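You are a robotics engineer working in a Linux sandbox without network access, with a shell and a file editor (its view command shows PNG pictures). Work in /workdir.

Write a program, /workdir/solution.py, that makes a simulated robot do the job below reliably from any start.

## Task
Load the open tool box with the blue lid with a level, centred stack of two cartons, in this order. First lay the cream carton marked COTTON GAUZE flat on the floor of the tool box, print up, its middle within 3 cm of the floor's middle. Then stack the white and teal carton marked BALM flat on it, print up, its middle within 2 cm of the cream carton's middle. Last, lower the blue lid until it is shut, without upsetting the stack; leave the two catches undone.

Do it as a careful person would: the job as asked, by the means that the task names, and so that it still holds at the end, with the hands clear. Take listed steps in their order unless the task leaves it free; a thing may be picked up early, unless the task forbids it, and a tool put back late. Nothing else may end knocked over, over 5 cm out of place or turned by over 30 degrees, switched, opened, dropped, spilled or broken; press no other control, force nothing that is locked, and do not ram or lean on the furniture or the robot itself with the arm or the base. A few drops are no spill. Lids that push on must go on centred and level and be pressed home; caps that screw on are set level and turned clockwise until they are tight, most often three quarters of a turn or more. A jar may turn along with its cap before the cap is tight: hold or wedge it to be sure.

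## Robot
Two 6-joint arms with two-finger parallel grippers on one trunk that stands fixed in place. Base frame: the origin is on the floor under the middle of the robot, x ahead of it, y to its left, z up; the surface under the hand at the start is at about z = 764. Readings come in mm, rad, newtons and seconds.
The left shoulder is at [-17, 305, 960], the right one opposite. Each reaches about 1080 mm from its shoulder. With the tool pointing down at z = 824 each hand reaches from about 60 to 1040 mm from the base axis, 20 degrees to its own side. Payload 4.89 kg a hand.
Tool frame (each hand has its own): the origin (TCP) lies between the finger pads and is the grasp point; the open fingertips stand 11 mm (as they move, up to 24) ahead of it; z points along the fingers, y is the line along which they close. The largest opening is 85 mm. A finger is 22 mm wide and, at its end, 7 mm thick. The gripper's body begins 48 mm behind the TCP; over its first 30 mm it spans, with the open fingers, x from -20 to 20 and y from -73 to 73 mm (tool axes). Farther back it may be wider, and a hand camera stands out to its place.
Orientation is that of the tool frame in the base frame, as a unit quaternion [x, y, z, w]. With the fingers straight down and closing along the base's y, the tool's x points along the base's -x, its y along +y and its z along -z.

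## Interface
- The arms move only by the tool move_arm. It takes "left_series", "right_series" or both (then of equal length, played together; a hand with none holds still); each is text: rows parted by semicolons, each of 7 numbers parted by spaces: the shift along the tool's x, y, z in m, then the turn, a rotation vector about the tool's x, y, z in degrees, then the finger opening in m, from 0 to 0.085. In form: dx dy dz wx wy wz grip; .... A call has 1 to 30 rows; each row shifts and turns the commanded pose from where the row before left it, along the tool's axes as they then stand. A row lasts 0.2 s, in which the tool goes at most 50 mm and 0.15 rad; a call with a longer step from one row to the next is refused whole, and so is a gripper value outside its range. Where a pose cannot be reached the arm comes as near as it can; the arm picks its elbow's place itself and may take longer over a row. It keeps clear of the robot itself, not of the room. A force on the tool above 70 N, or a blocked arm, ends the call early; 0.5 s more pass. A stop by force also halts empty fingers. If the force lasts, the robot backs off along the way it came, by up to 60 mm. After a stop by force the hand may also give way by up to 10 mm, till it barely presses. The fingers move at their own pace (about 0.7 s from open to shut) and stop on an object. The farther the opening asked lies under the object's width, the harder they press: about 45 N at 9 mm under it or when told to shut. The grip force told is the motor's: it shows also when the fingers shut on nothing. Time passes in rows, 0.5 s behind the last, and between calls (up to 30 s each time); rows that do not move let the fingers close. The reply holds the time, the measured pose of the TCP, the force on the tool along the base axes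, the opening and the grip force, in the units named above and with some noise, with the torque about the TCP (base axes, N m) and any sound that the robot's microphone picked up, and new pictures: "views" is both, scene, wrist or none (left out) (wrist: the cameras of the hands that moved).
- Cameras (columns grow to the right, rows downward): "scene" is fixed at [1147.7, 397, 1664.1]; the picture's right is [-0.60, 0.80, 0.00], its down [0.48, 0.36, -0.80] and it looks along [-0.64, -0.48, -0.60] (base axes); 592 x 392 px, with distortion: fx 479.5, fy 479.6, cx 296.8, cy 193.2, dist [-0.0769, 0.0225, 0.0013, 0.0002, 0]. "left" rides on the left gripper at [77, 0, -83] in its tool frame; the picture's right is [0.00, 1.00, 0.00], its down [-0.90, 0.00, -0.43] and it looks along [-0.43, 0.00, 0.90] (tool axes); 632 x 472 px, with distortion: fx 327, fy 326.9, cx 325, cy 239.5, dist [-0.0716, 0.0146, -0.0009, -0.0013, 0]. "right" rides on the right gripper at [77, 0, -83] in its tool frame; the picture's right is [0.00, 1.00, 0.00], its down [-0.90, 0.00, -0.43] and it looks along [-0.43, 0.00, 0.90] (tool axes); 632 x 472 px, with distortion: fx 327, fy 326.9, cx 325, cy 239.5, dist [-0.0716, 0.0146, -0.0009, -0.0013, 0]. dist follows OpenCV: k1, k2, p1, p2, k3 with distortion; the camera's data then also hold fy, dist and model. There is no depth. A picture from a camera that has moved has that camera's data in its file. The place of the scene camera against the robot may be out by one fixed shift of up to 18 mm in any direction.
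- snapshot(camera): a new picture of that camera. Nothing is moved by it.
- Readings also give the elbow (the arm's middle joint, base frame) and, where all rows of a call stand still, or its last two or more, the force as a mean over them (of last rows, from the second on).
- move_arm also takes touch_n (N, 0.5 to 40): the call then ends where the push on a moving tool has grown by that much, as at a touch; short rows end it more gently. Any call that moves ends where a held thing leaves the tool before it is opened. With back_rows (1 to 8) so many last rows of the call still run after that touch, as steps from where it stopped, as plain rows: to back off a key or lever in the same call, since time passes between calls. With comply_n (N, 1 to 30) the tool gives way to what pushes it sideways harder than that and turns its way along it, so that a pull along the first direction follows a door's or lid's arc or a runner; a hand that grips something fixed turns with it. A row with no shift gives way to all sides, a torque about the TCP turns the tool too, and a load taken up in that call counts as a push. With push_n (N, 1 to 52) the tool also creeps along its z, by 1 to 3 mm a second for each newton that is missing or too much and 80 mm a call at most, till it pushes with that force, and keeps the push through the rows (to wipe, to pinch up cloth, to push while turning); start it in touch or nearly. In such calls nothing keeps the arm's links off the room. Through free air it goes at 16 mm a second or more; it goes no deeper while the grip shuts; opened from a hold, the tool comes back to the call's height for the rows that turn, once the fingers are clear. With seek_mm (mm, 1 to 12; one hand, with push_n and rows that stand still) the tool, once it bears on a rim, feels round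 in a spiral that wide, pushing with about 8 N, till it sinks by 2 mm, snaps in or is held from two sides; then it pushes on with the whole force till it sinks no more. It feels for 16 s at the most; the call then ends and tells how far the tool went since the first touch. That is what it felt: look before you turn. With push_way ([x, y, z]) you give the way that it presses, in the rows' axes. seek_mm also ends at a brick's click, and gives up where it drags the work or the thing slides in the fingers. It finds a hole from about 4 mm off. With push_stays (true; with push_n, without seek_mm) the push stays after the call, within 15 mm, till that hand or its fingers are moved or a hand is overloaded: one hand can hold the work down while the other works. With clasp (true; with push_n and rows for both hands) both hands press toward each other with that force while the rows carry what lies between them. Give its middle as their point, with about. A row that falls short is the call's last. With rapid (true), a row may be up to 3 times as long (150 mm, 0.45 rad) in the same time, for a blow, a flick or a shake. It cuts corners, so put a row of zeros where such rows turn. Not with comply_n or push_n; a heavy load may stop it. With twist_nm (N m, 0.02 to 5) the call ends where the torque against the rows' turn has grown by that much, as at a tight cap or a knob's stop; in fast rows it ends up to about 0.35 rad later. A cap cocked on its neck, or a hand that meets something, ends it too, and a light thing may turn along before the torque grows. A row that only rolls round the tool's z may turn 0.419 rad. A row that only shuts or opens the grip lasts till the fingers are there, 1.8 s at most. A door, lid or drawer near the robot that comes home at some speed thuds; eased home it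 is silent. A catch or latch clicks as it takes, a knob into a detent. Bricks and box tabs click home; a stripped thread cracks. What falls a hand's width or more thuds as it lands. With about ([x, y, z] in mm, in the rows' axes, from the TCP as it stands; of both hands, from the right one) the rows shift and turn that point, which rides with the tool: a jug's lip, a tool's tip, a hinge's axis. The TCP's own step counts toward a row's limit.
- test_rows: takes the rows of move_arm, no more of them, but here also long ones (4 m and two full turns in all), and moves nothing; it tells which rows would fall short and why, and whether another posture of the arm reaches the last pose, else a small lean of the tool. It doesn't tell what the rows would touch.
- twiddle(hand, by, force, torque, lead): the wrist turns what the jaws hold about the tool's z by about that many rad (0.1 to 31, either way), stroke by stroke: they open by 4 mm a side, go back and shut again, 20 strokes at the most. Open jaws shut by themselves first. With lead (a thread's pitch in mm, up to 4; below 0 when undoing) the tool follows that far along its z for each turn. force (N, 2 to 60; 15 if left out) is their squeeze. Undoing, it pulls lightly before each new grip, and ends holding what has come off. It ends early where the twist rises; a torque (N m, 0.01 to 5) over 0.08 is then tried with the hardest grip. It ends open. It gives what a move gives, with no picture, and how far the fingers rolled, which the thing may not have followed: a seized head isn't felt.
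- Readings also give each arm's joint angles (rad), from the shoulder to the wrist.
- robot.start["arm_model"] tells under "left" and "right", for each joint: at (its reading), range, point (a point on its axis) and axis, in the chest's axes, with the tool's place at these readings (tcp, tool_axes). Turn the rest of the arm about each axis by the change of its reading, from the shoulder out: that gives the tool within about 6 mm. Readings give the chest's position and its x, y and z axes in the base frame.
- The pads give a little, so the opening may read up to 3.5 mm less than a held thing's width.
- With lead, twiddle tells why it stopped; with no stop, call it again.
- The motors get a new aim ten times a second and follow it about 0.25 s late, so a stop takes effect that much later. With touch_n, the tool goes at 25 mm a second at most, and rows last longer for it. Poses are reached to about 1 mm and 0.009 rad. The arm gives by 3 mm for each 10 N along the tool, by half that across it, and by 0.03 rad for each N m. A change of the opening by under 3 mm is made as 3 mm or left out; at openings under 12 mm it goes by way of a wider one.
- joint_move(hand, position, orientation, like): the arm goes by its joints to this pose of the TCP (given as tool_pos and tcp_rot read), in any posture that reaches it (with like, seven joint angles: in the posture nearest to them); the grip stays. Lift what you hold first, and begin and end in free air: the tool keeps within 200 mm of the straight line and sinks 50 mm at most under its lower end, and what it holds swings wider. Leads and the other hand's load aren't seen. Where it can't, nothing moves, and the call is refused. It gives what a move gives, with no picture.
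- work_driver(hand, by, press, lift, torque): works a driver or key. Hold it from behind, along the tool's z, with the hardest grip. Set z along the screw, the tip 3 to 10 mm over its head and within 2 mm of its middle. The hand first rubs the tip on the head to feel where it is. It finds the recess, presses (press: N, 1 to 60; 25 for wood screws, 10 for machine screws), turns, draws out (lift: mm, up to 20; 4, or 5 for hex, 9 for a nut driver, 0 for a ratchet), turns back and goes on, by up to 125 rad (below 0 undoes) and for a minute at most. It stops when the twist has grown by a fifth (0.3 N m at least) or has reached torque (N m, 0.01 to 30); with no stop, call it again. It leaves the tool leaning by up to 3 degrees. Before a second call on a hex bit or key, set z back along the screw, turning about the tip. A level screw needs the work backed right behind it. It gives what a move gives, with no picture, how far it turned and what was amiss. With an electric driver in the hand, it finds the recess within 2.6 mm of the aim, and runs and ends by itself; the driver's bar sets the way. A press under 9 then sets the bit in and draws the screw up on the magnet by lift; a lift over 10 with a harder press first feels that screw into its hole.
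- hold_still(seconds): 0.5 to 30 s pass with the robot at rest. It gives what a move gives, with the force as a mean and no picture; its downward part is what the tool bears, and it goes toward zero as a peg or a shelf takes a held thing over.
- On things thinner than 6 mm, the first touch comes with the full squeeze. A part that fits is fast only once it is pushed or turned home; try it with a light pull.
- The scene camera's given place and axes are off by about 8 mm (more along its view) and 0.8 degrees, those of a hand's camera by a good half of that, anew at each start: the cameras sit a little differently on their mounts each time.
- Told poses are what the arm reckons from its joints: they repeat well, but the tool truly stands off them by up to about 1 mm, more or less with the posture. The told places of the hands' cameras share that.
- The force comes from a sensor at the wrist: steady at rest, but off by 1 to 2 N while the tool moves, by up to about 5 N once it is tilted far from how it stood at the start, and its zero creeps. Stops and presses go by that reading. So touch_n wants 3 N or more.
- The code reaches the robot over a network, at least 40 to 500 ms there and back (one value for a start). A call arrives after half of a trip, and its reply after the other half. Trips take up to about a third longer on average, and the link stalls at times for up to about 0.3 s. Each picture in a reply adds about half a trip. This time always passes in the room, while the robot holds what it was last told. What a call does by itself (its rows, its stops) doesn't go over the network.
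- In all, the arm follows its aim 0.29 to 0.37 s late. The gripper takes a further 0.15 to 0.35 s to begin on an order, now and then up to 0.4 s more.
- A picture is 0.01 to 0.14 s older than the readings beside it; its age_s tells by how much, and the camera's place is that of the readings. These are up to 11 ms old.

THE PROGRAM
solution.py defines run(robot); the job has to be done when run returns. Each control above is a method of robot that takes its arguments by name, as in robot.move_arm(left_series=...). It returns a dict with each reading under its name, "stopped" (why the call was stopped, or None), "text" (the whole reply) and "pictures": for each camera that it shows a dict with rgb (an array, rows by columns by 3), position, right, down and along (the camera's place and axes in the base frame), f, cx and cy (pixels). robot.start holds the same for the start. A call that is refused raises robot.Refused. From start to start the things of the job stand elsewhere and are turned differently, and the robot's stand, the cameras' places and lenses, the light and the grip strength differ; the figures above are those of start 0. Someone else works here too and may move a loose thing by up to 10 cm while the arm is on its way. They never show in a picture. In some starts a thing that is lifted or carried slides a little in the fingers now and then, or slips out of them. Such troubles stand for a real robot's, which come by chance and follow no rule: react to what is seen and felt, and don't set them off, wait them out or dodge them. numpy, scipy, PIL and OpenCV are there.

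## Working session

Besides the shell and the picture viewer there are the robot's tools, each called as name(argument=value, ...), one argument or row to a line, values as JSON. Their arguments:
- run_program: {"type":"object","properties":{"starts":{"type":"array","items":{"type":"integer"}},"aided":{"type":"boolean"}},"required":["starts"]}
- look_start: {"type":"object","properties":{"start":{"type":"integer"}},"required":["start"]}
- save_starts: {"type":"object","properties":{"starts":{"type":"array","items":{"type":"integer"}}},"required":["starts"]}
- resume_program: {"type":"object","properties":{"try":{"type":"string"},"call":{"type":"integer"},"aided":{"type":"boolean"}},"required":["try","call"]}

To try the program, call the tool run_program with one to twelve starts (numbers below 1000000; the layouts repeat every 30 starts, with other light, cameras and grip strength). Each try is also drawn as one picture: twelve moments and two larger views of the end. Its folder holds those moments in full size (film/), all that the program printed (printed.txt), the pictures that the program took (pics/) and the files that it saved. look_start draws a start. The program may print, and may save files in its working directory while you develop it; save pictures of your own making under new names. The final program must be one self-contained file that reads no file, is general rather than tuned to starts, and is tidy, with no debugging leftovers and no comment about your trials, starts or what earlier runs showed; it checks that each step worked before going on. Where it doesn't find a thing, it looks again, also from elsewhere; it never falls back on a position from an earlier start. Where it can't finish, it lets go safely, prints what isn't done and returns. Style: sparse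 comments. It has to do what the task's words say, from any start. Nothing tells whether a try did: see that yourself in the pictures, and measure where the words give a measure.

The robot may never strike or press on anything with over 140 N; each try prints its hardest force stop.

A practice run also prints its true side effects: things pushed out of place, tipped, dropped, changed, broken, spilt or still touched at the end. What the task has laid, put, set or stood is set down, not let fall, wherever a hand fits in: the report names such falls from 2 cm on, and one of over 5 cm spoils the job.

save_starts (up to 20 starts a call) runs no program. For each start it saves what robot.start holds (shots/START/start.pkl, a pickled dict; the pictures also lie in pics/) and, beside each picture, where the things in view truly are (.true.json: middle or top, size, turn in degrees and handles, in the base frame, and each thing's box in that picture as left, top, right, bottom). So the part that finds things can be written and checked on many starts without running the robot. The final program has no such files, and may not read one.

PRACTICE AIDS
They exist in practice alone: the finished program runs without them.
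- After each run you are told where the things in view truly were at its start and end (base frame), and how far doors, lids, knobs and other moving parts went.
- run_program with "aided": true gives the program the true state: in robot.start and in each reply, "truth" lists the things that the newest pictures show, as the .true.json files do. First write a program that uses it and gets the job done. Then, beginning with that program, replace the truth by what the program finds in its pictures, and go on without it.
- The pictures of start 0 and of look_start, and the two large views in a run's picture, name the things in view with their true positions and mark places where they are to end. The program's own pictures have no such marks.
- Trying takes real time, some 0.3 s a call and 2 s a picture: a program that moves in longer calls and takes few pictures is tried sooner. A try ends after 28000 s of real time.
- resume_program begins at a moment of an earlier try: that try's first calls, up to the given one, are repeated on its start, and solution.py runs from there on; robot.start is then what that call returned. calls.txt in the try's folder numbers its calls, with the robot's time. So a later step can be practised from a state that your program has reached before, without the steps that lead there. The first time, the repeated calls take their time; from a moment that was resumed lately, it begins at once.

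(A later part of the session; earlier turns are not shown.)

```bash
cd /workdir && cat dev/p5_job.py
```

```text
# ---------------------------------------------------------------- the job

SIDE = {"left": 1, "right": -1}
PARK = {hand: pointing_down((300, 560 * SIDE[hand], 1250)) for hand in HANDS}
SQUEEZE = 3.5


def survey_poses(hand):
    side = SIDE[hand]
    return [pointing_down((380, 170 * side, 1200), -60 * side), pointing_down((440, 20 * side, 1250), 0, 12),
            pointing_down((330, -20 * side, 1200), 50 * side)]


class Job:
    def __init__(self, robot):
        self.robot, self.world, self.hands = robot, World(), Hands(robot)
        self.eyes = Eyes(robot, self.world, self.hands)
        self.world.arms = {hand: Arm(robot.start, hand) for hand in HANDS}
        self.world.resting = {hand: self.hands.at(hand) for hand in HANDS}
        self.hand = "left"
        self.laid = set()
        self.blocked = {GAUZE: [], BALM: []}
        self.lid_tries = []
        self.shut = False

    def undone(self):
        steps = ["the %s is not in its place" % name for name in (GAUZE, BALM) if not self.in_place(name)]
        return steps + ["the lid is not shut"] * (not self.shut)

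    def in_place(self, name):
        if name not in self.laid or (name == BALM and not self.in_place(GAUZE)):
            return False
        T, goal = self.world.cartons[name], final_goals(self.world, name)[0][0]
        off = T[:3, 3] - goal[:3, 3]
        return np.hypot(*off[:2]) < {GAUZE: 18, BALM: 11}[name] and abs(off[2]) < 10 and tilt_of(T) < 8

    def do(self):
        self.survey()
        for _ in range(30):
            name = next((name for name in (GAUZE, BALM) if not self.in_place(name)), None)
            if name is None and self.shut:
                return
            try:
                if name is None:
                    self.shut_lid()
                else:
                    self.advance(name)
            except Upset as upset:
                print("Looking again:", upset)
                self.look_again(name)
        raise Trouble("too many tries failed")

    # ------------------------------------------------------------ getting about and looking

    def go(self, hand, goal, opening=OPEN):
        """Bring a hand to a pose through free space, after parking the other one."""
        if hand != self.hand:
            self.park()
            self.hand = hand
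        widest = max(opening, self.hands.grip[hand])
        path = route(self.world, hand, self.hands.at(hand), goal, widest)
        if path is None:
            raise Upset("no clear route for the %s hand" % hand)
        stopped = self.hands.play(hand, path, opening)
        if stopped or apart(self.hands.at(hand), goal)[0] > 8:
            raise Upset("the %s hand didn't arrive (%s)" % (hand, stopped))

    def park(self):
        if apart(self.hands.at(self.hand), PARK[self.hand])[0] > 10:
            self.go(self.hand, PARK[self.hand])
        self.world.resting[self.hand] = PARK[self.hand]

    def views_from(self, hand, poses):
        views = []
        for T in poses:
            try:
                self.go(hand, T)
                views.append(self.eyes.view(hand))
            except Upset as upset:
                print("Leaving out a view:", upset)
        return views

    def views_of(self, point, distance, count=3):
        """Pictures of a place from several sides, by the working hand if it reaches there."""
        poses = {hand: look_poses(self.world, hand, point, distance, count) for hand in HANDS}
        hand = max(HANDS, key=lambda hand: len(poses[hand]) + 1.5 * (hand == self.hand and len(poses[hand]) > 0))
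        return self.views_from(hand, poses[hand])

    def more_views(self, views):
        """The views at hand, then these with more and more from all over the table."""
        yield views
        for x, y in ((380, 100), (650, -100), (420, -180), (400, 380), (680, 200)):
            views = views[-6:] + self.views_of((x, y, TABLE), 430)
            yield views

    def survey(self):
        views, first = [], {hand: self.eyes.view(hand) for hand in HANDS}
        for hand in ("right", "left"):
            own = [first[hand]] + self.views_from(hand, survey_poses(hand))
            if not self.eyes.calibrate(hand, own):
                own += self.views_from(hand, look_poses(self.world, hand, (380, 150, TABLE), 430, 4))
                if not self.eyes.calibrate(hand, own):
                    raise Trouble("the %s hand's pictures of the table don't match each other" % hand)
            views += own
        self.locate(views, [BOX, GAUZE, BALM])
        self.eyes.map_table(views)

    def locate(self, views, missing):
        """Find things, the tool box first, with further views for what these don't show."""
        for views in self.more_views(views):
            if BOX in missing and views and self.eyes.find_box(views):
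                missing.remove(BOX)
            for name in [] if BOX in missing or not views else list(missing):
                T = self.eyes.find_carton(name, views)
                if T is not None:
                    self.moved_to(name, T)
                    missing.remove(name)
            if not missing:
                return
        raise Trouble("couldn't find the " + " and the ".join(missing))

    def moved_to(self, name, T):
        if name in self.world.cartons and apart(self.world.cartons[name], T)[0] > 15:
            self.blocked[name] = []
            self.laid.discard(name)
        self.world.cartons[name] = T

    def look_again(self, name):
        """After an upset: look round the place where it happened, then for whatever is unaccounted for."""
        if name is None:
            return self.look_at_lid()
        place = self.world.cartons[name][:3, 3]
        views = self.views_of((*place[:2], TABLE), 350)
        lost = [name] if self.eyes.box_unmoved(views) else [BOX, name]
        for other, T in self.world.cartons.items():
            if other != name and np.hypot(*(T[:3, 3] - place)[:2]) < 200 and self.eyes.track_carton(other, views, T) is None:
                lost.append(other)
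        self.locate(views, lost)

    def confirm(self, name, within):
        """Check with the working hand's camera that a carton is still about where it was."""
        old = self.world.cartons[name]
        T = self.eyes.track_carton(name, [self.eyes.view(self.hand)], old)
        if T is None or apart(old, T)[0] > within or apart(old, T)[1] > within:
            raise Upset("the %s isn't where it was" % name)
        self.world.cartons[name] = T

    # ------------------------------------------------------------ cartons

    def advance(self, name):
        """Do the next thing that brings a carton nearer to its place."""
        world = self.world
        if world.lid < 70:
            raise Trouble("the lid is down already")
        face = top_face(world.cartons[name])
        if name == GAUZE and (world.in_box(world.cartons[BALM]) or lies_on(world, BALM, GAUZE)):
            name, face = BALM, top_face(world.cartons[BALM])
        elif self.transfer(name, final_goals(world, name), final=True):
            return
        if face != "print" and self.transfer(name, table_goals(world, name, next_face(face))):
            return
        steps = [lambda: self.slide(name), lambda: self.transfer(name, table_goals(world, name, [face]))]
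        if not any(step() for step in (steps[::-1] if world.in_box(world.cartons[name]) else steps)):
            raise Trouble("no way to take the " + name)

    def transfer(self, name, goals, final=False):
        """Take a carton to one of the goals; False if there is no way to."""
        world, hands = self.world, self.hands
        plan = next(transfers(world, name, goals, self.blocked[name]), None)
        if plan is None:
            return False
        hand, grasp, goal = plan
        self.laid.discard(name)
        lift = self.grip(name, hand, grasp)
        opening = release_opening(grasp_width(name, grasp))
        try:
            leave = way_out(world, hand, goal @ grasp, name, opening, apply(inv(grasp), carton_points(name)))[1]
            self.carry(name, grasp, lift[-1], leave[-1])
            self.set_down(name, grasp, goal, leave[-1], final)
        except Upset:
            if hands.holds(hand):
                self.carry(name, grasp, hands.at(hand), lift[-1])
                hands.feel(hand, shifted(lift[0], -6 * UP), 4)
                self.release(opening, lift[-1])
            raise
        self.confirm(name, 25)
        if final:
            self.laid.add(name)
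        return True

    def grip(self, name, hand, grasp):
        """Close the fingers on a carton; returns the path by which to lift it."""
        world, hands = self.world, self.hands
        width = grasp_width(name, grasp)
        args = (name, release_opening(width), apply(inv(grasp), carton_points(name)))
        self.go(hand, way_out(world, hand, world.cartons[name] @ grasp, *args)[1][-1], args[1])
        self.confirm(name, 12)
        room, lift = way_out(world, hand, world.cartons[name] @ grasp, *args)
        if room < 1:
            raise Upset("no room for the fingers at the " + name)
        hands.play(hand, [lift[-1]])
        try:
            if hands.feel(hand, lift[0], 5) > 4:
                raise Upset("the hand met something on its way to the " + name)
            self.confirm(name, 6)
            hands.set_grip(hand, width - SQUEEZE)
            if not hands.holds(hand) or hands.opening(hand) > width + 3:
                raise Upset("the fingers closed to %.0f mm at the %s" % (hands.opening(hand), name))
        except Upset:
            self.blocked[name].append(lift[0])
            self.release(args[1], lift[-1])
            raise
        return lift

    def check_hold(self, name, grasp, stopped):
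        hand = self.hand
        if not self.hands.holds(hand):
            self.hands.set_grip(hand, release_opening(grasp_width(name, grasp)))
            below = (self.hands.at(hand) @ inv(grasp))[:2, 3]
            self.world.cartons[name] = resting_pose(name, "print", below, 0, TABLE)
            self.blocked[name] = []
            self.hands.feel(hand, shifted(self.hands.at(hand), UP * max(0, TABLE + RIM + 90 - self.hands.at(hand)[2, 3])), 8, 10)
            raise Upset("the %s slipped out of the fingers" % name)
        if stopped:
            raise Upset("the arm was stopped with the %s (%s)" % (name, stopped))

    def carry(self, name, grasp, first, goal):
        path = carry_route(self.world, self.hand, first, goal, name, grasp)
        if path is None:
            raise Upset("no clear route for the " + name)
        self.check_hold(name, grasp, self.hands.play(self.hand, [first, *path], step=25))

    def set_down(self, name, grasp, goal, above, final):
        """See how the carton sits in the hand, lower it till it touches, and let go."""
        world, hands, hand = self.world, self.hands, self.hand
        view = self.eyes.view(hand)
        held = self.eyes.track_carton(name, [view], hands.at(hand) @ inv(grasp), held=True)
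        if held is None:
            raise Upset("the %s doesn't sit in the hand as it should" % name)
        world.cartons[name] = held
        if final and not self.eyes.box_unmoved([view]):
            raise Upset("the tool box isn't where it was")
        tool = goal @ inv(held) @ hands.at(hand)
        opening = release_opening(grasp_width(name, grasp))
        if apart(tool, goal @ grasp)[1] < 3 or world.room(hand, tool[None], opening, name)[0] < LEAST_ROOM:
            tool = shifted(goal @ grasp, goal[:3, 3] - (goal @ grasp @ inv(hands.at(hand)) @ held)[:3, 3])
        near = shifted(tool, 30 * unit(above[:3, 3] - (goal @ grasp)[:3, 3]))
        left = hands.feel(hand, near, 5, 8)
        if left < 4:
            left = hands.feel(hand, shifted(tool, 8 * UP), 4, 3)
        if left < 2:
            hands.play(hand, [shifted(tool, -12 * UP)], step=2, touch_n=4)
        self.check_hold(name, grasp, None)
        if hands.at(hand)[2, 3] - tool[2, 3] > 25:
            hands.play(hand, [above], step=15)
            raise Upset("the %s met something above its place" % name)
        world.cartons[name] = goal
        self.release(opening, above)

    def release(self, opening, above):
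        self.hands.set_grip(self.hand, opening)
        if self.hands.feel(self.hand, above, 8, 10) > 10:
            raise Upset("the hand met something on its way up")

    def slide(self, name):
        """Drag a carton by its top to where it is easier to take; False if there is no way to."""
        world, hands = self.world, self.hands
        plan = next(slides(world, name, self.blocked[name]), None)
        if plan is None:
            return False
        hand, tool, shift = plan
        self.laid.discard(name)
        back = pose((0, 0, -50))
        self.go(hand, tool @ back, PRESS_OPENING)
        self.confirm(name, 12)
        left = hands.feel(hand, tool @ pose((0, 0, 14)), 3, 3)
        if 3 < left < 28:
            at = hands.at(hand)
            hands.play(hand, [at] * 3 + [shifted(at, shift)], step=5, push_n=4, push_way=list(-at[2, :3]))
            world.cartons[name] = shifted(world.cartons[name], (*(hands.at(hand) - at)[:2, 3], 0))
            self.blocked[name] = []
        self.release(PRESS_OPENING, hands.at(hand) @ back)
        self.look_again(name)
        return True

    # ------------------------------------------------------------ lid

    def look_at_lid(self):
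        middle = apply(lid_pose(self.world.box, self.world.lid / 2), BAR[None])[0]
        if not any(self.eyes.find_lid(self.views_of(middle, distance, 2)) for distance in (260, 340)):
            self.locate([], [BOX])
        self.shut = self.world.lid < 3

    def shut_lid(self):
        world, hands = self.world, self.hands
        plans = lid_plans(world, self.lid_tries)
        if not plans:
            raise Trouble("no way to take the lid, which stands at %.0f degrees" % world.lid)
        hand, kind, grip = plans[0]
        self.lid_tries.append(kind)

        def tool(angle):
            return lid_pose(world.box, angle) @ grip(angle)[0]

        def back(angle):
            return pose((0, 0, -max(10, stand_off(world, hand, tool(angle), grip(angle)[1], angle)[0])))

        first, opening = world.lid, grip(world.lid)[1]
        self.go(hand, tool(first) @ back(first), opening)
        if not self.eyes.box_unmoved([self.eyes.view(hand)]):
            raise Upset("the lid isn't where it was")
        near = tool(first) @ back(first)
        hands.play(hand, [near])
        try:
            if hands.feel(hand, tool(first), 4, 3) > 5:
                raise Upset("the hand met the lid too early")
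            if kind == "bar":
                hands.set_grip(hand, 18)
                if not hands.holds(hand) or hands.opening(hand) > 28:
                    raise Upset("the fingers closed to %.0f mm at the lid's handle" % hands.opening(hand))
        except Upset:
            self.release(opening, near)
            raise
        angles = np.concatenate([np.arange(first, 8, -2.0), np.arange(min(first, 8), -1.6, -0.5)])
        for force in (15, 25, 38):
            openings = None if kind == "bar" else [grip(a)[1] for a in angles]
            stopped = hands.play(hand, [tool(a) for a in angles], openings, touch_n=force)
            reached = min(angles, key=lambda a: apart(tool(a), hands.at(hand))[0])
            angles = angles[angles <= reached]
            if not stopped or reached < 1 or (kind == "bar" and not hands.holds(hand)):
                break
        world.lid = max(reached, 0)
        self.release(grip(world.lid)[1], hands.at(hand) @ back(world.lid))
        self.look_at_lid()


def lies_on(world, upper, lower):
    offset = world.cartons[upper][:3, 3] - world.cartons[lower][:3, 3]
    return offset[2] > 12 and np.hypot(*offset[:2]) < 90


def run(robot):
    job = Job(robot)
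    try:
        job.do()
    except (Trouble, robot.Refused) as trouble:
        print("Giving up:", trouble)
    try:
        job.park()
    except (Trouble, robot.Refused) as trouble:
        print("The hand stays where it is:", trouble)
    print("Not done: " + "; ".join(job.undone()) if job.undone() else "Done.")
```

```bash
cd /workdir && cat dev/p3a_view.py dev/p3b_fit.py
```

```text
# ---------------------------------------------------------------- pictures

class View:
    """An undistorted picture of a hand camera, with the hand itself masked out."""
    BORDER = 24

    def __init__(self, picture, tool, opening, mount):
        self.tool, self.opening = tool, opening
        self.told = pose(picture["position"])
        axes = np.column_stack([picture["right"], picture["down"], picture["along"]])
        self.told[:3, :3] = Rotation.from_matrix(axes).as_matrix()
        self.focal = np.array([picture["f"], picture.get("fy", picture["f"])])
        self.centre = np.array([picture["cx"], picture["cy"]]) + self.BORDER
        raw, flat = (np.array([[self.focal[0], 0, c[0]], [0, self.focal[1], c[1]], [0, 0, 1]])
                     for c in (self.centre - self.BORDER, self.centre))
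        rows, columns = picture["rgb"].shape[:2]
        size = (columns + 2 * self.BORDER, rows + 2 * self.BORDER)
        u, v = cv2.initUndistortRectifyMap(raw, np.array(picture.get("dist", [0.0] * 5)), None, flat, size, cv2.CV_32F)
        self.rgb = cv2.remap(picture["rgb"], u, v, cv2.INTER_CUBIC, borderMode=cv2.BORDER_REPLICATE)
        self.frame = (u > 2) & (v > 2) & (u < columns - 3) & (v < rows - 3)
        self.log = np.log(cv2.GaussianBlur(self.rgb.astype(np.float32), (0, 0), 0.7) + 16)
        self.place(mount)

    def place(self, mount):
        """Set the camera's pose from its measured offset on the mount, or None while that is unknown."""
        self.T = self.told if mount is None else self.told @ mount
        spheres = np.concatenate([*hand_spheres(self.opening), [(7, y, -55, 8) for y in range(-12, 13, 6)]])
        spheres = spheres[spheres[:, 2] > -70]
        uv, depth = self.project(apply(self.tool, spheres[:, :3]))
        free = self.frame.astype(np.uint8)
        for at, radius in zip(uv, (spheres[:, 3] + (9 if mount is None else 3)) * self.focal[0] / depth):
            cv2.circle(free, tuple(np.clip(at, -2000, 2000).astype(int).tolist()), int(radius), 0, -1)
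        self.free = free.astype(np.float32)

    def project(self, points):
        q = (points - self.T[:3, 3]) @ self.T[:3, :3]
        depth = np.maximum(q[..., 2], 1)
        return q[..., :2] / depth[..., None] * self.focal + self.centre, depth

    def rays(self, uv):
        """Directions in the camera's frame."""
        return np.concatenate([(uv - self.centre) / self.focal, np.ones(uv.shape[:-1] + (1,))], axis=-1)

    def sees(self, points, solids=()):
        """Which points are in the picture and not behind the hand or one of the solids (pose, half size)."""
        uv, depth = self.project(points)
        seen = (sample(self.free, uv) > 0.99) & (depth > 20)
        for T, half in solids:
            eye = (self.T[:3, 3] - T[:3, 3]) @ T[:3, :3]
            way = T[:3, :3].T @ (points[seen] - self.T[:3, 3]).T + 1e-9
            a, b = (-half - eye)[:, None] / way, (half - eye)[:, None] / way
            enter, leave = np.minimum(a, b).max(axis=0), np.maximum(a, b).min(axis=0)
            seen[seen] = (enter > leave) | (enter > 0.995) | (leave < 0)
        return seen

    def sees_grid(self, points, solids, margin):
        """The same for a grid of points, as ones and zeros, with a margin of cells."""
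        seen = cv2.resize(np.uint8(self.sees(points[::2, ::2], solids)), points.shape[1::-1], interpolation=cv2.INTER_NEAREST)
        return cv2.erode(seen, np.ones((margin, margin)))

    def colour(self):
        """Lightness, redness and yellowness, scaled to like contrast."""
        r, g, b = np.moveaxis(self.log, -1, 0)
        return np.dstack([(r + g + b) / 3, 2 * (r - g), g - b])

    def blueness(self):
        return self.log[..., 2] - self.log[..., :2].mean(axis=-1)

    def blue(self):
        return np.clip((self.log[..., 2] - self.log[..., :2].max(axis=-1) - 0.08) / 0.15, 0, 1)

    def dark(self):
        light = self.log.max(axis=-1)
        return np.clip((np.percentile(light, 92) - light - 0.5) / 0.25, 0, 1) * (1 - self.blue)

    def edges(self):
        return edge_field(self.colour, 0.012)


def sample(image, uv):
    """Interpolated values of an image at an array of places; zero outside it."""
    count = uv.size // 2
    grid = np.zeros((count // 1024 + 1, 1024, 2), np.float32)
    grid.reshape(-1, 2)[:count] = np.clip(uv.reshape(-1, 2), -9, 9000)
    values = cv2.remap(image, grid, None, cv2.INTER_LINEAR)
    return values.reshape(-1, *image.shape[2:])[:count].reshape(uv.shape[:-1] + image.shape[2:])


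def edge_field(image, faint):
    """Edge direction as cosine and sine of the doubled angle of the gradient; faint edges count half."""
    du, dv = (cv2.Sobel(image, cv2.CV_32F, *order, scale=1 / 8) for order in ((1, 0), (0, 1)))
    uu, vv, uv = dot(du, du), dot(dv, dv), dot(du, dv)
    return np.dstack([uu - vv, 2 * uv]) / (uu + vv + faint ** 2)[..., None]


def fit(misfit, x, scale, usual, spread):
    """Parameters that make misfits small, heeding little those above scale, and stay near their usual values."""
    def terms(x):
        r = misfit(x) / scale
        return np.concatenate([np.sign(r) * np.sqrt(np.log1p(r * r) * min(1, 100 / len(r))), (x - usual) / spread])
    return least_squares(terms, x, x_scale=spread, max_nfev=12).x


def calibrate(views):
    """The camera's offset on its mount, from matching the table between views; None if they don't match."""
    sift, points, found = cv2.SIFT_create(contrastThreshold=0.015), map_points(TABLE, 1.5), []
    for view in views:
        uv = view.project(points)[0]
        mask = view.sees_grid(points, (), 7)
        keys, features = sift.detectAndCompute(cv2.cvtColor(sample(view.rgb, uv), cv2.COLOR_RGB2GRAY), mask)
        if len(keys) > 10:
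            places = np.array([key.pt for key in keys])
            found.append((view.told, places, features, view.rays(sample(uv.astype(np.float32), places))))
    pairs = []
    for (A, at_a, features_a, rays_a), (B, at_b, features_b, rays_b) in itertools.combinations(found, 2):
        near = np.hypot(*(at_a.T[:, :, None] - at_b.T[:, None])) < 24
        matches = cv2.BFMatcher().knnMatch(features_a, features_b, 2, mask=near.astype(np.uint8))
        good = [m[0] for m in matches if len(m) == 2 and m[0].distance < min(220, 0.7 * m[1].distance)]
        pairs.append((A, rays_a[[m.queryIdx for m in good]], B, rays_b[[m.trainIdx for m in good]]))
    if sum(len(pair[1]) for pair in pairs) < 40:
        return None

    def misfit(x):
        def hit(told, rays):
            T = told @ pose(x[:3], x[3:])
            ways = rays @ T[:3, :3].T
            return T[:2, 3] + ways[:, :2] * (TABLE - T[2, 3]) / ways[:, 2:]
        return np.concatenate([(hit(A, a) - hit(B, b)).ravel() for A, a, B, b in pairs])

    x = np.zeros(6)
    for scale in (5, 2, 0.7):
        x = fit(misfit, x, scale, 0, np.array([3, 3, 6, 0.4, 0.4, 0.4]))
    return pose(x[:3], x[3:]) if np.median(np.abs(misfit(x))) < 1.2 else None


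def bare_table(views, solids):
    """Where the table is bare: the pictures agree there, and better at its height than above it."""
    def likeness(height):
        points, total, power, count = map_points(TABLE + height), 0, 0, 0
        for view in views:
            image, seen = sample(view.colour, view.project(points)[0]), view.sees_grid(points, solids, 7)
            detail = cv2.GaussianBlur(image, (0, 0), 0.7) - cv2.GaussianBlur(image, (0, 0), 2.5)
            detail *= (seen / np.sqrt(cv2.GaussianBlur(dot(detail, detail), (0, 0), 2) + 0.01 ** 2))[..., None]
            total, power, count = total + detail, power + dot(detail, detail), count + seen
        shared, most = (cv2.GaussianBlur(a, (0, 0), 5) for a in (dot(total, total) - power, power * (count - 1.0)))
        return shared / (most + 0.05)

    level, raised = likeness(0), np.max([likeness(height) for height in (12, 24, 38)], axis=0)
    things = cv2.dilate(np.uint8((raised > level + 0.03) & (raised > 0.3)), np.ones((7, 7)))
    matched = cv2.morphologyEx(np.uint8(level > 0.25), cv2.MORPH_CLOSE, np.ones((9, 9)))
    parts = cv2.connectedComponents(cv2.morphologyEx(matched * (1 - things), cv2.MORPH_OPEN, np.ones((15, 15))))[1]
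    return parts == 1 + np.bincount(parts.ravel(), minlength=2)[1:].argmax()


# ---------------------------------------------------------------- fitting shapes to pictures

def along_segments(segments, spacing):
    """Points along segments, and their directions."""
    lengths = np.linalg.norm(segments[:, 1] - segments[:, 0], axis=1)
    counts = np.round(lengths / spacing).astype(int)
    which = np.repeat(np.arange(len(segments)), counts)
    part = (np.arange(len(which)) - np.repeat(np.cumsum(counts) - counts, counts) + 0.5) / counts[which]
    way = (segments[:, 1] - segments[:, 0])[which]
    return segments[which, 0] + part[:, None] * way, unit(way)


def carton_edges(view, T, name):
    """The edges of a carton's faces that are turned to a camera, in the carton's frame."""
    half, segments = SIZE[name] / 2, []
    eye = apply(inv(T), view.T[None, :3, 3])[0]
    for axis, a, b in itertools.product(range(3), (-1, 1), (-1, 1)):
        signs = np.roll((0, a, b), axis)
        if np.any(signs * eye > half + 0.06 * np.linalg.norm(eye)):
            segments.append([(signs + end * np.eye(3)[axis]) * half for end in (-1, 1)])
    return np.array(segments).reshape(-1, 2, 3)


def rounded_hull(rings):
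    """Corners of a shape given by rings of height, half length, half width and corner radius."""
    angles = np.radians([q + a for q in range(0, 360, 90) for a in (0.1, 45, 89.9)])
    way = np.column_stack([np.cos(angles), np.sin(angles)])
    return np.concatenate([np.column_stack([np.sign(way) * (x - r, y - r) + r * way, np.full(len(way), z)])
                           for z, x, y, r in rings])


TUB_HULL = rounded_hull([(0, 191.5, 93, 7), (123, 197, 101, 9)])
LID_HULL = rounded_hull([(RIM, 198.3, 102.8, 11), (171, 195.6, 100.3, 11), (177.5, 190.5, 94.7, 11)])


def silhouette(view, T, hull):
    """The outline of a convex shape in a picture, as segments in its own frame with the inside on one side."""
    uv, depth = view.project(apply(T, hull))
    corners = hull[cv2.convexHull(np.clip(uv, -1e5, 1e5).astype(np.float32), returnPoints=False).ravel()]
    return np.stack([corners, np.roll(corners, -1, axis=0)], axis=1)


def agreement(field, uv, ways):
    """How well a field of edges runs along directions at places in a picture, from -1 to 1."""
    cos, sin = np.moveaxis(sample(field, uv), -1, 0)
    return cos * (ways[..., 1] ** 2 - ways[..., 0] ** 2) - 2 * sin * ways[..., 0] * ways[..., 1]


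class Trace:
    """The edges that a picture shows within reach (mm) of a shape's edges.

    In an image with one channel, only edges count that are brighter on the shape's side.
    """

    def __init__(self, view, image, T, segments, spacing, reach, solids):
        points, ways = along_segments(segments, spacing)
        seen = view.sees(apply(T, points), solids)
        self.view, self.points, self.ways = view, points[seen], ways[seen]
        uv, depth = view.project(apply(T, self.points))
        ahead = unit(view.project(apply(T, self.points + self.ways))[0] - uv)
        self.normals = ahead[:, ::-1] * (-1, 1)
        reach = np.clip(reach * view.focal[0] / depth, 2.5, 40)[:, None]
        steps = np.arange(-np.ceil(reach.max(initial=0)) - 2, reach.max(initial=0) + 3)
        places = uv[:, None] + steps[:, None] * self.normals[:, None]
        profile = sum(sample(image, places + k * ahead[:, None]) for k in (-3, -1, 1, 3)) / 4
        slope = (profile[:, 2:] - profile[:, :-2]) / 2
        slope = np.linalg.norm(slope, axis=-1) if image.ndim == 3 else slope
        before, at, after, steps = slope[:, :-2], slope[:, 1:-1], slope[:, 2:], steps[2:-2]
        ridges = (at >= before) & (at > after) & (at > 0.008) & (sample(view.free, places[:, 2:-2]) > 0.99)
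        worth = ridges * at / (np.abs(at) + 0.03) * np.maximum(1 - 0.5 * (steps / reach) ** 2, 0)
        best = np.arange(len(uv)), worth.argmax(axis=1)
        offsets = steps[best[1]] + 0.5 * (before - after)[best] / np.minimum((before - 2 * at + after)[best], -1e-6)
        self.found, self.targets = worth[best] > 0, uv + offsets[:, None] * self.normals
        close = self.found & (np.abs(offsets) < 1 + view.focal[0] / depth)
        self.support = close * np.maximum(agreement(view.edges, self.targets, ahead), 0)

    def misfit(self, T):
        uv = self.view.project(apply(T, self.points))[0]
        return dot(uv - self.targets, self.normals)[self.found]


def settle(poses_at, traces_at, x, spread, reaches):
    """Fit the parameters of a shape of one or more parts to the pictures' edges.

    Returns them and the last traces of each part.
    """
    for reach in reaches:
        traces = traces_at(poses_at(x), reach)

        def misfit(x):
            return np.concatenate([trace.misfit(T) for T, part in zip(poses_at(x), traces) for trace in part])

        if len(misfit(x)) > 10:
            x = fit(misfit, x, max(reach / 2, 1), 0, spread)
    return x, traces_at(poses_at(x), reaches[-1])


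def search(score, X, spread, rounds=4):
    """The best parameters of a random search that starts from the rows of X and narrows down."""
    rng = np.random.default_rng(0)
    for k in range(rounds):
        best = X[np.argsort(-score(X, k))[:30]]
        X = np.repeat(best, 30, axis=0) + rng.normal(size=(900, X.shape[1])) * spread * 0.55 ** k
    return X[np.argmax(score(X, rounds))]


def peaks(scores, places, gap, count):
    """Indices of the highest scores whose places lie at least gap apart."""
    scores = np.array(scores, float)
    for _ in range(count):
        best = scores.argmax()
        yield best
        scores[np.linalg.norm(places - places[best], axis=1) < gap] = -np.inf


def nudged(T, x):
    """The pose shifted by x[:3] and turned about its origin by x[3:], along the base's axes; x may have rows."""
    result = np.tile(T, x.shape[:-1] + (1, 1))
    result[..., :3, :3] = Rotation.from_rotvec(x[..., 3:], degrees=True).as_matrix() @ T[:3, :3]
    return shifted(result, x[..., :3])


def fit_carton(name, views, guess, spread, solids, wide=True):
    """The pose within about spread of the guess that suits the pictures best, and its support."""
    def score(X, narrowed):
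        poses, total = nudged(guess, X), 0
        for view in views:
            points, ways = along_segments(carton_edges(view, guess, name), 7)
            seen = view.sees(apply(guess, points), solids)
            if seen.any():
                uv, depth = view.project(apply(poses, points[seen]))
                ahead = unit(view.project(apply(poses, (points + ways)[seen]))[0] - uv)
                blur = np.clip(2 * 0.6 ** narrowed * view.focal[0] / depth.mean(), 0.7, 8)
                total += agreement(cv2.GaussianBlur(view.edges, (0, 0), blur), uv, ahead).sum(axis=1)
        return total - 0.01 * dot(X / spread, X / spread)

    def traces_at(poses, reach):
        return [[Trace(view, view.colour, poses[0], carton_edges(view, poses[0], name), 3, reach, solids) for view in views]]

    def settled(x):
        x, (traces,) = settle(lambda x: [nudged(guess, x)], traces_at, x, spread, (2.5, 1.5, 1))
        counts = sum(np.abs(trace.ways).sum(axis=0) for trace in traces)
        supports = sum(trace.support @ np.abs(trace.ways) for trace in traces)
        weakest = ((supports + 4) / (counts + 8))[np.argsort(counts)[1:]].min()
        support = (weakest + supports.sum() / max(counts.sum(), 30)) / 2
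        return support - 0.012 * dot(x / spread, x / spread), support, tuple(x)

    fits = [settled(np.zeros(6))]
    if wide:
        scatter = np.random.default_rng(0).normal(size=(3000, 6)) * spread
        fits.append(settled(search(score, scatter, spread / 3)))
        X = max(fits)[2] + scatter * (1, 1, 1, 0, 0, 0)  # close parallel edges are easily taken for each other
        fits += [settled(X[k]) for k in peaks(score(X, 2), X[:, :3], 3, 6)]
    return nudged(guess, np.array(max(fits)[2])), max(fits)[1]


def ink(name, views, T, solids):
    """How much darker than the card the print's place is on the face that T makes the printed one.

    None if no view shows that face well.
    """
    points = np.array([[[(x, y, SIZE[name][2] / 2) for y in np.linspace(*band, 5)] for band in INK[name][1]]
                       for x in range(-48, 48)])
    found = []
    for view, turn in itertools.product(views, (0, 180)):
        at = apply(T @ pose(turn=(0, 0, turn)), points)
        red = sample(view.log, view.project(at)[0])[..., 0].mean(axis=2)
        usable = view.sees(at, solids).all(axis=(1, 2)) & (red[:, 0] < np.log(240))
        if usable.sum() > 35 and unit(view.T[:3, 3] - at.mean(axis=(0, 1, 2))) @ T[:3, 2] > 0.3:
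            darker = (red[:, 1:].min(axis=1) - red[:, 0])[usable]
            found.append(np.convolve(darker, np.ones(30) / 30, "valid").max())
    return max(found, default=None)


def rectangles(views, z, size, solids):
    """The likeliest places of a level rectangle at a height: (score, x and y, yaw)."""
    points, field, count = map_points(z), 0, 0
    for view in views:
        seen = view.sees_grid(points, solids, 3)[..., None]
        field, count = field + edge_field(sample(view.colour, view.project(points)[0]), 0.02) * seen, count + seen
    field = cv2.GaussianBlur(field / np.maximum(count, 1), (0, 0), 0.8)
    grid, yaws, scores = map_points(0)[:81, :81], np.arange(0, 180, 4), []
    for yaw in yaws:
        off = np.abs((grid - grid[40, 40]) @ pose(turn=(0, 0, yaw))[:3, :2]) - np.divide(size, 2)
        sides = np.maximum(1 - np.abs(off) / MAP_STEP, 0) * (off[..., ::-1] < -3)
        kernel = (sides / sides.sum(axis=(0, 1))) @ (0.5, -0.5)
        across = field @ np.float32([-np.cos(np.radians(2 * yaw)), np.sin(np.radians(2 * yaw))])
        scores.append(cv2.filter2D(across, -1, kernel, borderType=cv2.BORDER_CONSTANT))
    scores, places = np.reshape(scores, (len(yaws), -1)), points.reshape(-1, 3)[:, :2]
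    return [(scores[:, k].max(), places[k], yaws[scores[:, k].argmax()]) for k in peaks(scores.max(axis=0), places, 25, 5)]


def box_poses(X):
    """Poses of the tub and of the lid for rows of x, y, yaw and the lid's angle."""
    none = 0 * X[..., :1]
    tub = nudged(pose((0, 0, TABLE)), np.concatenate([X[..., :2], none, none, none, X[..., 2:3]], axis=-1))
    return tub, tub @ nudged(pose(HINGE), np.concatenate([none, none, none, -X[..., 3:], none, none], axis=-1)) @ pose(-HINGE)


def box_solids(tub, lid):
    """The four walls and the lid, as things that hide what is behind them."""
    walls = [(tub @ pose((s * x, s * y, RIM / 2)), np.array([a, b, RIM / 2]))
             for s in (-1, 1) for x, y, a, b in ((193, 0, 4, 101), (0, 96, 197, 5))]
    return walls + [(lid @ pose((0, 0, (RIM + LID_TOP) / 2)), np.array([199, 103, (LID_TOP - RIM) / 2]))]


def rough_box(views, X, spread):
    """The box's x, y, yaw and lid angle that best put its tub on dark and its lid, and no more, on blue."""
    def frame(x, y, heights):
        return np.array(list(itertools.product(np.linspace(-x, x, 4), (-y, y), heights)))

    points = frame(185, 86, (8, 116)), frame(188, 92, (132, 168)), frame(215, 118, (112, 190))
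    images = [[cv2.GaussianBlur(image * view.free, (0, 0), 3) for image in
               (2 * view.dark + view.blue - 1, 2 * (2 * view.blue + view.dark - 1), -2 * view.blue)] for view in views]

    def score(X, _):
        tub, lid = box_poses(X)
        parts = [apply(T, p) for T, p in zip((tub, lid, lid), points)]
        return sum(sample(image, view.project(p)[0]).sum(axis=1) for view, own in zip(views, images) for image, p in zip(own, parts))

    return search(score, X, spread, 5)


def fit_box(views, guess, spread, reaches, solids=()):
    """The box's x, y, yaw and lid angle that suit the pictures' edges best, and the support of tub and lid."""
    def traces_at(poses, reach):
        *walls, lid = box_solids(*poses)
        return [[Trace(view, -view.colour[..., 0], poses[0], silhouette(view, poses[0], TUB_HULL), 6, reach, [lid, *solids])
                 for view in views],
                [Trace(view, view.blueness, poses[1], silhouette(view, poses[1], LID_HULL), 6, reach, [*walls, *solids])
                 for view in views]]

    x, traces = settle(lambda x: box_poses(guess + x), traces_at, np.zeros(4), spread, reaches)
    return guess + x, [np.concatenate([trace.support for trace in part]) for part in traces]
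```

```bash
cd /workdir && cat dev/p3c_eyes.py dev/p4_move.py dev/dbg.py dev/drop.py dev/data.py dev/rep.py
```

```text
# ---------------------------------------------------------------- finding things

# How far a carton may be from a guess: shifts along and turns about the base's axes.
RESTING = np.array([6, 6, 1.5, 0.5, 0.5, 4])
HELD = np.array([3, 3, 11, 2.5, 2.5, 2.5])
LEANING = np.array([5, 5, 5, 4, 4, 4])
OVER = pose(turn=(180, 0, 0))


class Eyes:
    """Takes pictures with the hand cameras and finds the things in them."""

    def __init__(self, robot, world, hands):
        self.robot, self.world, self.hands = robot, world, hands
        self.mounts = {hand: None for hand in HANDS}

    def view(self, hand):
        picture = self.robot.snapshot(camera=hand)["pictures"][hand]
        return View(picture, self.hands.at(hand), self.hands.opening(hand), self.mounts[hand])

    def calibrate(self, hand, views):
        self.mounts[hand] = calibrate(views)
        for view in views:
            view.place(self.mounts[hand])
        return self.mounts[hand] is not None

    def carton_solids(self, skip=None):
        return [(T, SIZE[name] / 2) for name, T in self.world.cartons.items() if name != skip]

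    def solids(self, skip=None):
        return box_solids(self.world.box, lid_pose(self.world.box, self.world.lid)) + self.carton_solids(skip)

    def map_table(self, views):
        self.world.bare = bare_table(views, self.solids())
        for T, half in self.carton_solids():
            self.world.bare |= box_distance(apply(inv(T), map_points(T[2, 3])), 0, half) < 10

    def find_box(self, views):
        X = np.array(list(itertools.product(range(360, 1000, 40), range(-480, 481, 40), range(0, 360, 15), [LID_OPEN])))
        x = rough_box(views, X, np.array([15, 15, 6, 2]))
        for _ in range(2):
            x, supports = fit_box(views, x, np.array([30, 30, 10, 5]), (20, 10, 5, 3, 2))
            if all(part.sum() > max(100, 0.5 * len(part)) for part in supports):
                self.world.box, self.world.lid = box_poses(x)[0], min(x[3], LID_OPEN + 3)
                return True
        return False

    def box_at(self, angle):
        return np.array([*self.world.box[:2, 3], yaw_of(self.world.box), angle])

    def box_unmoved(self, views):
        """False if the pictures show that the box or its lid isn't where it was."""
        supports = fit_box(views, self.box_at(self.world.lid), np.array([2, 2, 0.4, 1]), (5, 3, 2), self.carton_solids())[1]
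        support = np.concatenate(supports)
        return len(support) < 50 or support.mean() > 0.4

    def find_lid(self, views):
        """Measure the lid's angle on a box that stands where it stood."""
        x = rough_box(views, np.array([self.box_at(angle) for angle in range(0, 106, 3)]), np.array([0, 0, 0, 2]))
        x, (_, support) = fit_box(views, x, np.array([2, 2, 0.4, 8]), (20, 10, 5, 3, 2))
        if support.sum() < max(60, 0.55 * len(support)):
            return False
        self.world.lid = x[3]
        return True

    def inks(self, name, views, T):
        """How plain the print is on the two large faces of a carton: 1 is just plain, None unseen."""
        found = [ink(name, views, face, self.solids(name)) for face in (T, T @ OVER)]
        return [None if dark is None else dark / INK[name][0] for dark in found]

    def track_carton(self, name, views, guess, held=False):
        """The pose of a carton that is still near a guess, or None."""
        spread = HELD if held else RESTING if np.abs(guess[2, :3]).max() > 0.998 else LEANING
        T, support = fit_carton(name, views, shifted(guess, -6 * held * UP), spread, self.solids(name))
        front, back = self.inks(name, views, T)
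        return T if support > 0.62 and (back or 0) < max(front or 0, 1) else None

    def find_carton(self, name, views):
        """The pose of a carton anywhere on the table, in the box or on the other carton, or None."""
        world, solids, found = self.world, self.solids(name), []
        levels = [TABLE] + [T[2, 3] + np.abs(T[2, :3]) @ half for T, half in self.carton_solids(name)]
        for level, face in itertools.product(levels, ("print", "side", "end")):
            size = np.abs(pose(turn=FACES[face])[:3, :3]) @ SIZE[name]
            for score, xy, yaw in rectangles(views, level + size[2], size[:2], solids):
                guess = resting_pose(name, face, xy, yaw, level)
                guess = shifted(guess, UP * FLOOR * (level == TABLE and world.in_box(guess)))
                T, support = fit_carton(name, views, guess, RESTING, solids, wide=False)
                front, back = self.inks(name, views, T)
                if (front, back) != (None, None):
                    front, back = (1 if seen is None else seen for seen in (front, back))
                    found.append(((score + support) / 2, T if front >= back else T @ OVER))
            if found and max(score for score, _ in found) > 0.74:
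                break
        score, T = max(found, key=lambda item: item[0], default=(0, None))
        return T if score > 0.66 else None


# ---------------------------------------------------------------- moving

class Hands:
    """Plays paths on the robot and keeps the latest readings."""

    def __init__(self, robot):
        self.robot = robot
        self.grip = {hand: OPEN for hand in HANDS}
        self.reply = robot.start

    def at(self, hand):
        return pose(self.reply[hand + "_tool_pos"], Rotation.from_quat(self.reply[hand + "_tcp_rot"]).as_rotvec(degrees=True))

    def opening(self, hand):
        return self.reply[hand + "_opening"]

    def holds(self, hand):
        """Whether something keeps the fingers from the opening asked."""
        return self.opening(hand) > self.grip[hand] + 1.3 and self.reply[hand + "_gripper_force"] > 1.5

    def send(self, hand, rows, **guard):
        series = "; ".join(" ".join("%.6f" % v for v in row) for row in rows)
        self.reply = self.robot.move_arm(**{hand + "_series": series}, views="none", **guard)
        return self.reply["stopped"]

    def play(self, hand, path, grips=None, step=30.0, **guard):
        """Follow poses, with an opening for each; returns why the arm was stopped, or None."""
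        rows, at = [], self.at(hand)
        for T, grip in zip(path, np.broadcast_to(self.grip[hand] if grips is None else grips, len(path))):
            for to in line(at, T, step, 7.5):
                change = inv(at) @ to
                rows.append([*change[:3, 3] / 1000, *rotvec(change), grip / 1000])
                at = to
        rows.append([0] * 6 + rows[-1][6:])
        for part in np.array_split(rows, (len(rows) + 29) // 30):
            self.grip[hand] = part[-1, 6] * 1000
            if self.send(hand, part, **guard):
                return self.reply["stopped"]
        return None

    def feel(self, hand, goal, force, step=5.0):
        """Go straight toward a pose till something is met twice; returns the distance left."""
        for _ in range(2):
            if not self.play(hand, [goal], step=step, touch_n=force):
                break
        return apart(self.at(hand), goal)[0]

    def set_grip(self, hand, opening):
        if abs(opening - self.grip[hand]) > 0.5:
            self.grip[hand] = opening
            self.send(hand, [[0] * 6 + [opening / 1000]] * 4)


import pickle, traceback
np.set_printoptions(precision=1,suppress=True,linewidth=200)
SHOTS=[]; TRUTH={}
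_view=Eyes.view
def view(s,hand):
    r=s.robot.snapshot(camera=hand)
    for x in r.get('truth') or []: TRUTH.setdefault(x['name'],{}).update(x)
    SHOTS.append(dict(cam=hand,pic=r['pictures'][hand],truth=pickle.loads(pickle.dumps(TRUTH)),seen=[x['name'] for x in r.get('truth') or []],tool=s.hands.at(hand),opening=s.hands.opening(hand),time=s.hands.reply['time_s'],
               tag='/'.join(f.name for f in traceback.extract_stack()[-5:-1]),box=s.world.box,lid=s.world.lid,cartons=dict(s.world.cartons),bare=s.world.bare))
    pickle.dump(SHOTS[-1],open('shots.pks','ab')); SHOTS[-1]=None
    return View(r['pictures'][hand],s.hands.at(hand),s.hands.opening(hand),s.mounts[hand])
Eyes.view=view
_find=Eyes.find_carton
def find(s,n,v):
    T=_find(s,n,v)
    if len(SHOTS)>8 or T is None: print('#%d find'%len(SHOTS),n[:4],None if T is None else (T[:3,3].round(),top_face(T),round(tilt_of(T))))
    return T
Eyes.find_carton=find
_send=Hands.send
def send(self,hand,rows,**g):
    t=self.reply['time_s']; r=_send(self,hand,rows,**g); heard=[l for l in self.reply['text'].split('\n') if 'heard' in l]
    if (r and 'as much as was asked' not in r) or heard: print('t %.0f+%.1f'%(t,self.reply['time_s']-t),(r or '')[:40],self.at(hand)[:3,3].round(),heard or '')
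    return r
Hands.send=send
_lp=lid_plans
def lid_plans(w,t):
    p=_lp(w,t); print('lid %.0f'%w.lid,len(p),p[0][:2] if p else ''); return p
_carry=Job.carry; DROPS=[np.random.choice([GAUZE,BALM])]
def carry(self,name,grasp,first,goal):
    if DROPS and DROPS[0]==name:
        DROPS.pop()
        path=carry_route(self.world,self.hand,first,goal,name,grasp)
        c=(inv(self.world.box)@path@inv(grasp))[:,:3,3]
        ks=np.flatnonzero((np.abs(c[:,0])<290)&(np.abs(c[:,1])<190)); k=np.random.choice(ks)
        self.hands.play(self.hand,[first,*path[:k+1]],step=25); self.hands.set_grip(self.hand,85)
        print('DROP',name[:4],c[k].round())
        return self.check_hold(name,grasp,None)
    return _carry(self,name,grasp,first,goal)
Job.carry=carry
def shut(self): self.shut=True
Job.shut_lid=shut
import sys,time,glob,pickle,os; sys.path.insert(0,'/workdir'); sys.path.insert(0,'/workdir/dev')
from mont import mont
for f in('p1_geom','p2_plan','p3a_view','p3b_fit','p3c_eyes'):
    if os.path.exists('/workdir/dev/%s.py'%f): exec(compile(open('/workdir/dev/%s.py'%f).read(),f,'exec'))
KEY={GAUZE:'gauze box',BALM:'balm box'}
def load(run):
    p='/workdir/runs/%s/shots.pkl'%run
    if os.path.exists(p): return pickle.load(open(p,'rb'))
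    S=[]; f=open(p[:-1]+'s','rb')
    while f.peek(1): S.append(pickle.load(f))
    return S
def mounts(run,S=None):
    f='/workdir/runs/%s/mounts.pkl'%run
    if not os.path.exists(f):
        S=S or load(run); M={}
        for h in HANDS:
            V=[View(s['pic'],s['tool'],s['opening'],None) for s in S if s['cam']==h][:4]
            M[h]=calibrate(V)
        pickle.dump(M,open(f,'wb'))
    return pickle.load(open(f,'rb'))
def views(run):
    S=load(run); M=mounts(run,S)
    for s in S: s['view']=View(s['pic'],s['tool'],s['opening'],M[s['cam']])
    return S
def true_box(s):
    l=s['truth']['tool box lid']; a=np.arctan2(-l['axis'][1],-l['axis'][0])
    return pose([l['pivot'][0]+106*np.sin(a),l['pivot'][1]-106*np.cos(a),764],(0,0,np.degrees(a))),l['now']
def true_carton(s,n):
    t=s['truth'][KEY[n]]; return pose(t['centre'],(0,0,t['yaw']))
RUNS=sorted(os.path.basename(os.path.dirname(p)) for p in glob.glob('/workdir/runs/01[12]_*/shots.pkl'))
np.set_printoptions(precision=2,suppress=True,linewidth=200)
def true_x(s):
    l=s['truth']['tool box lid']; t=s['truth'].get('tool box',{}); B,a=true_box(s)
    if 'top' in t:
        yaw=t['yaw']+180*round((yaw_of(B)-t['yaw'])/180)
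        return np.array([*t['top'][:2],yaw,a])
    return np.array([*B[:2,3],yaw_of(B),a])
def dx(a,b):
    d=a-b; d[2]=(d[2]+180)%360-180; return d
def draw(v,T,segs,col,im=None):
    im=cv2.cvtColor(v.rgb,cv2.COLOR_RGB2BGR) if im is None else im
    p=along_segments(segs,4)[0]; uv,d=v.project(apply(T,p))
    for q in uv[d>15]:
        if abs(q).max()<2000: cv2.circle(im,tuple((q*16).astype(int).tolist()),12,col,-1,cv2.LINE_AA,4)
    return im
def draw_box(v,x,im=None):
    A,B=box_poses(x); im=draw(v,A,silhouette(v,A,TUB_HULL),(0,255,0),im); return draw(v,B,silhouette(v,B,LID_HULL),(0,255,255),im)
exec(open('data.py').read())
for d in sorted(glob.glob('/workdir/runs/%s_*'%sys.argv[1]),key=lambda p:int(p.split('start')[1])):
    run=os.path.basename(d); S=load(run); s=S[-1]; t=s['truth']
    if not t: continue
    x=true_x(s); g=np.array(t['gauze box']['centre']); b=np.array(t['balm box']['centre'])
    print(run,'gauze',(g[:2]-x[:2]),g[2],t['gauze box']['tilt'],'balm',(b-g),t['balm box']['tilt'],'lid',x[3],'boxerr',dx(np.r_[s['box'][:2,3],yaw_of(s['box']),0],x)[:3].round(1),'local y err %.1f'%((s['box'][:2,3]-x[:2])@s['box'][:2,1]))
```

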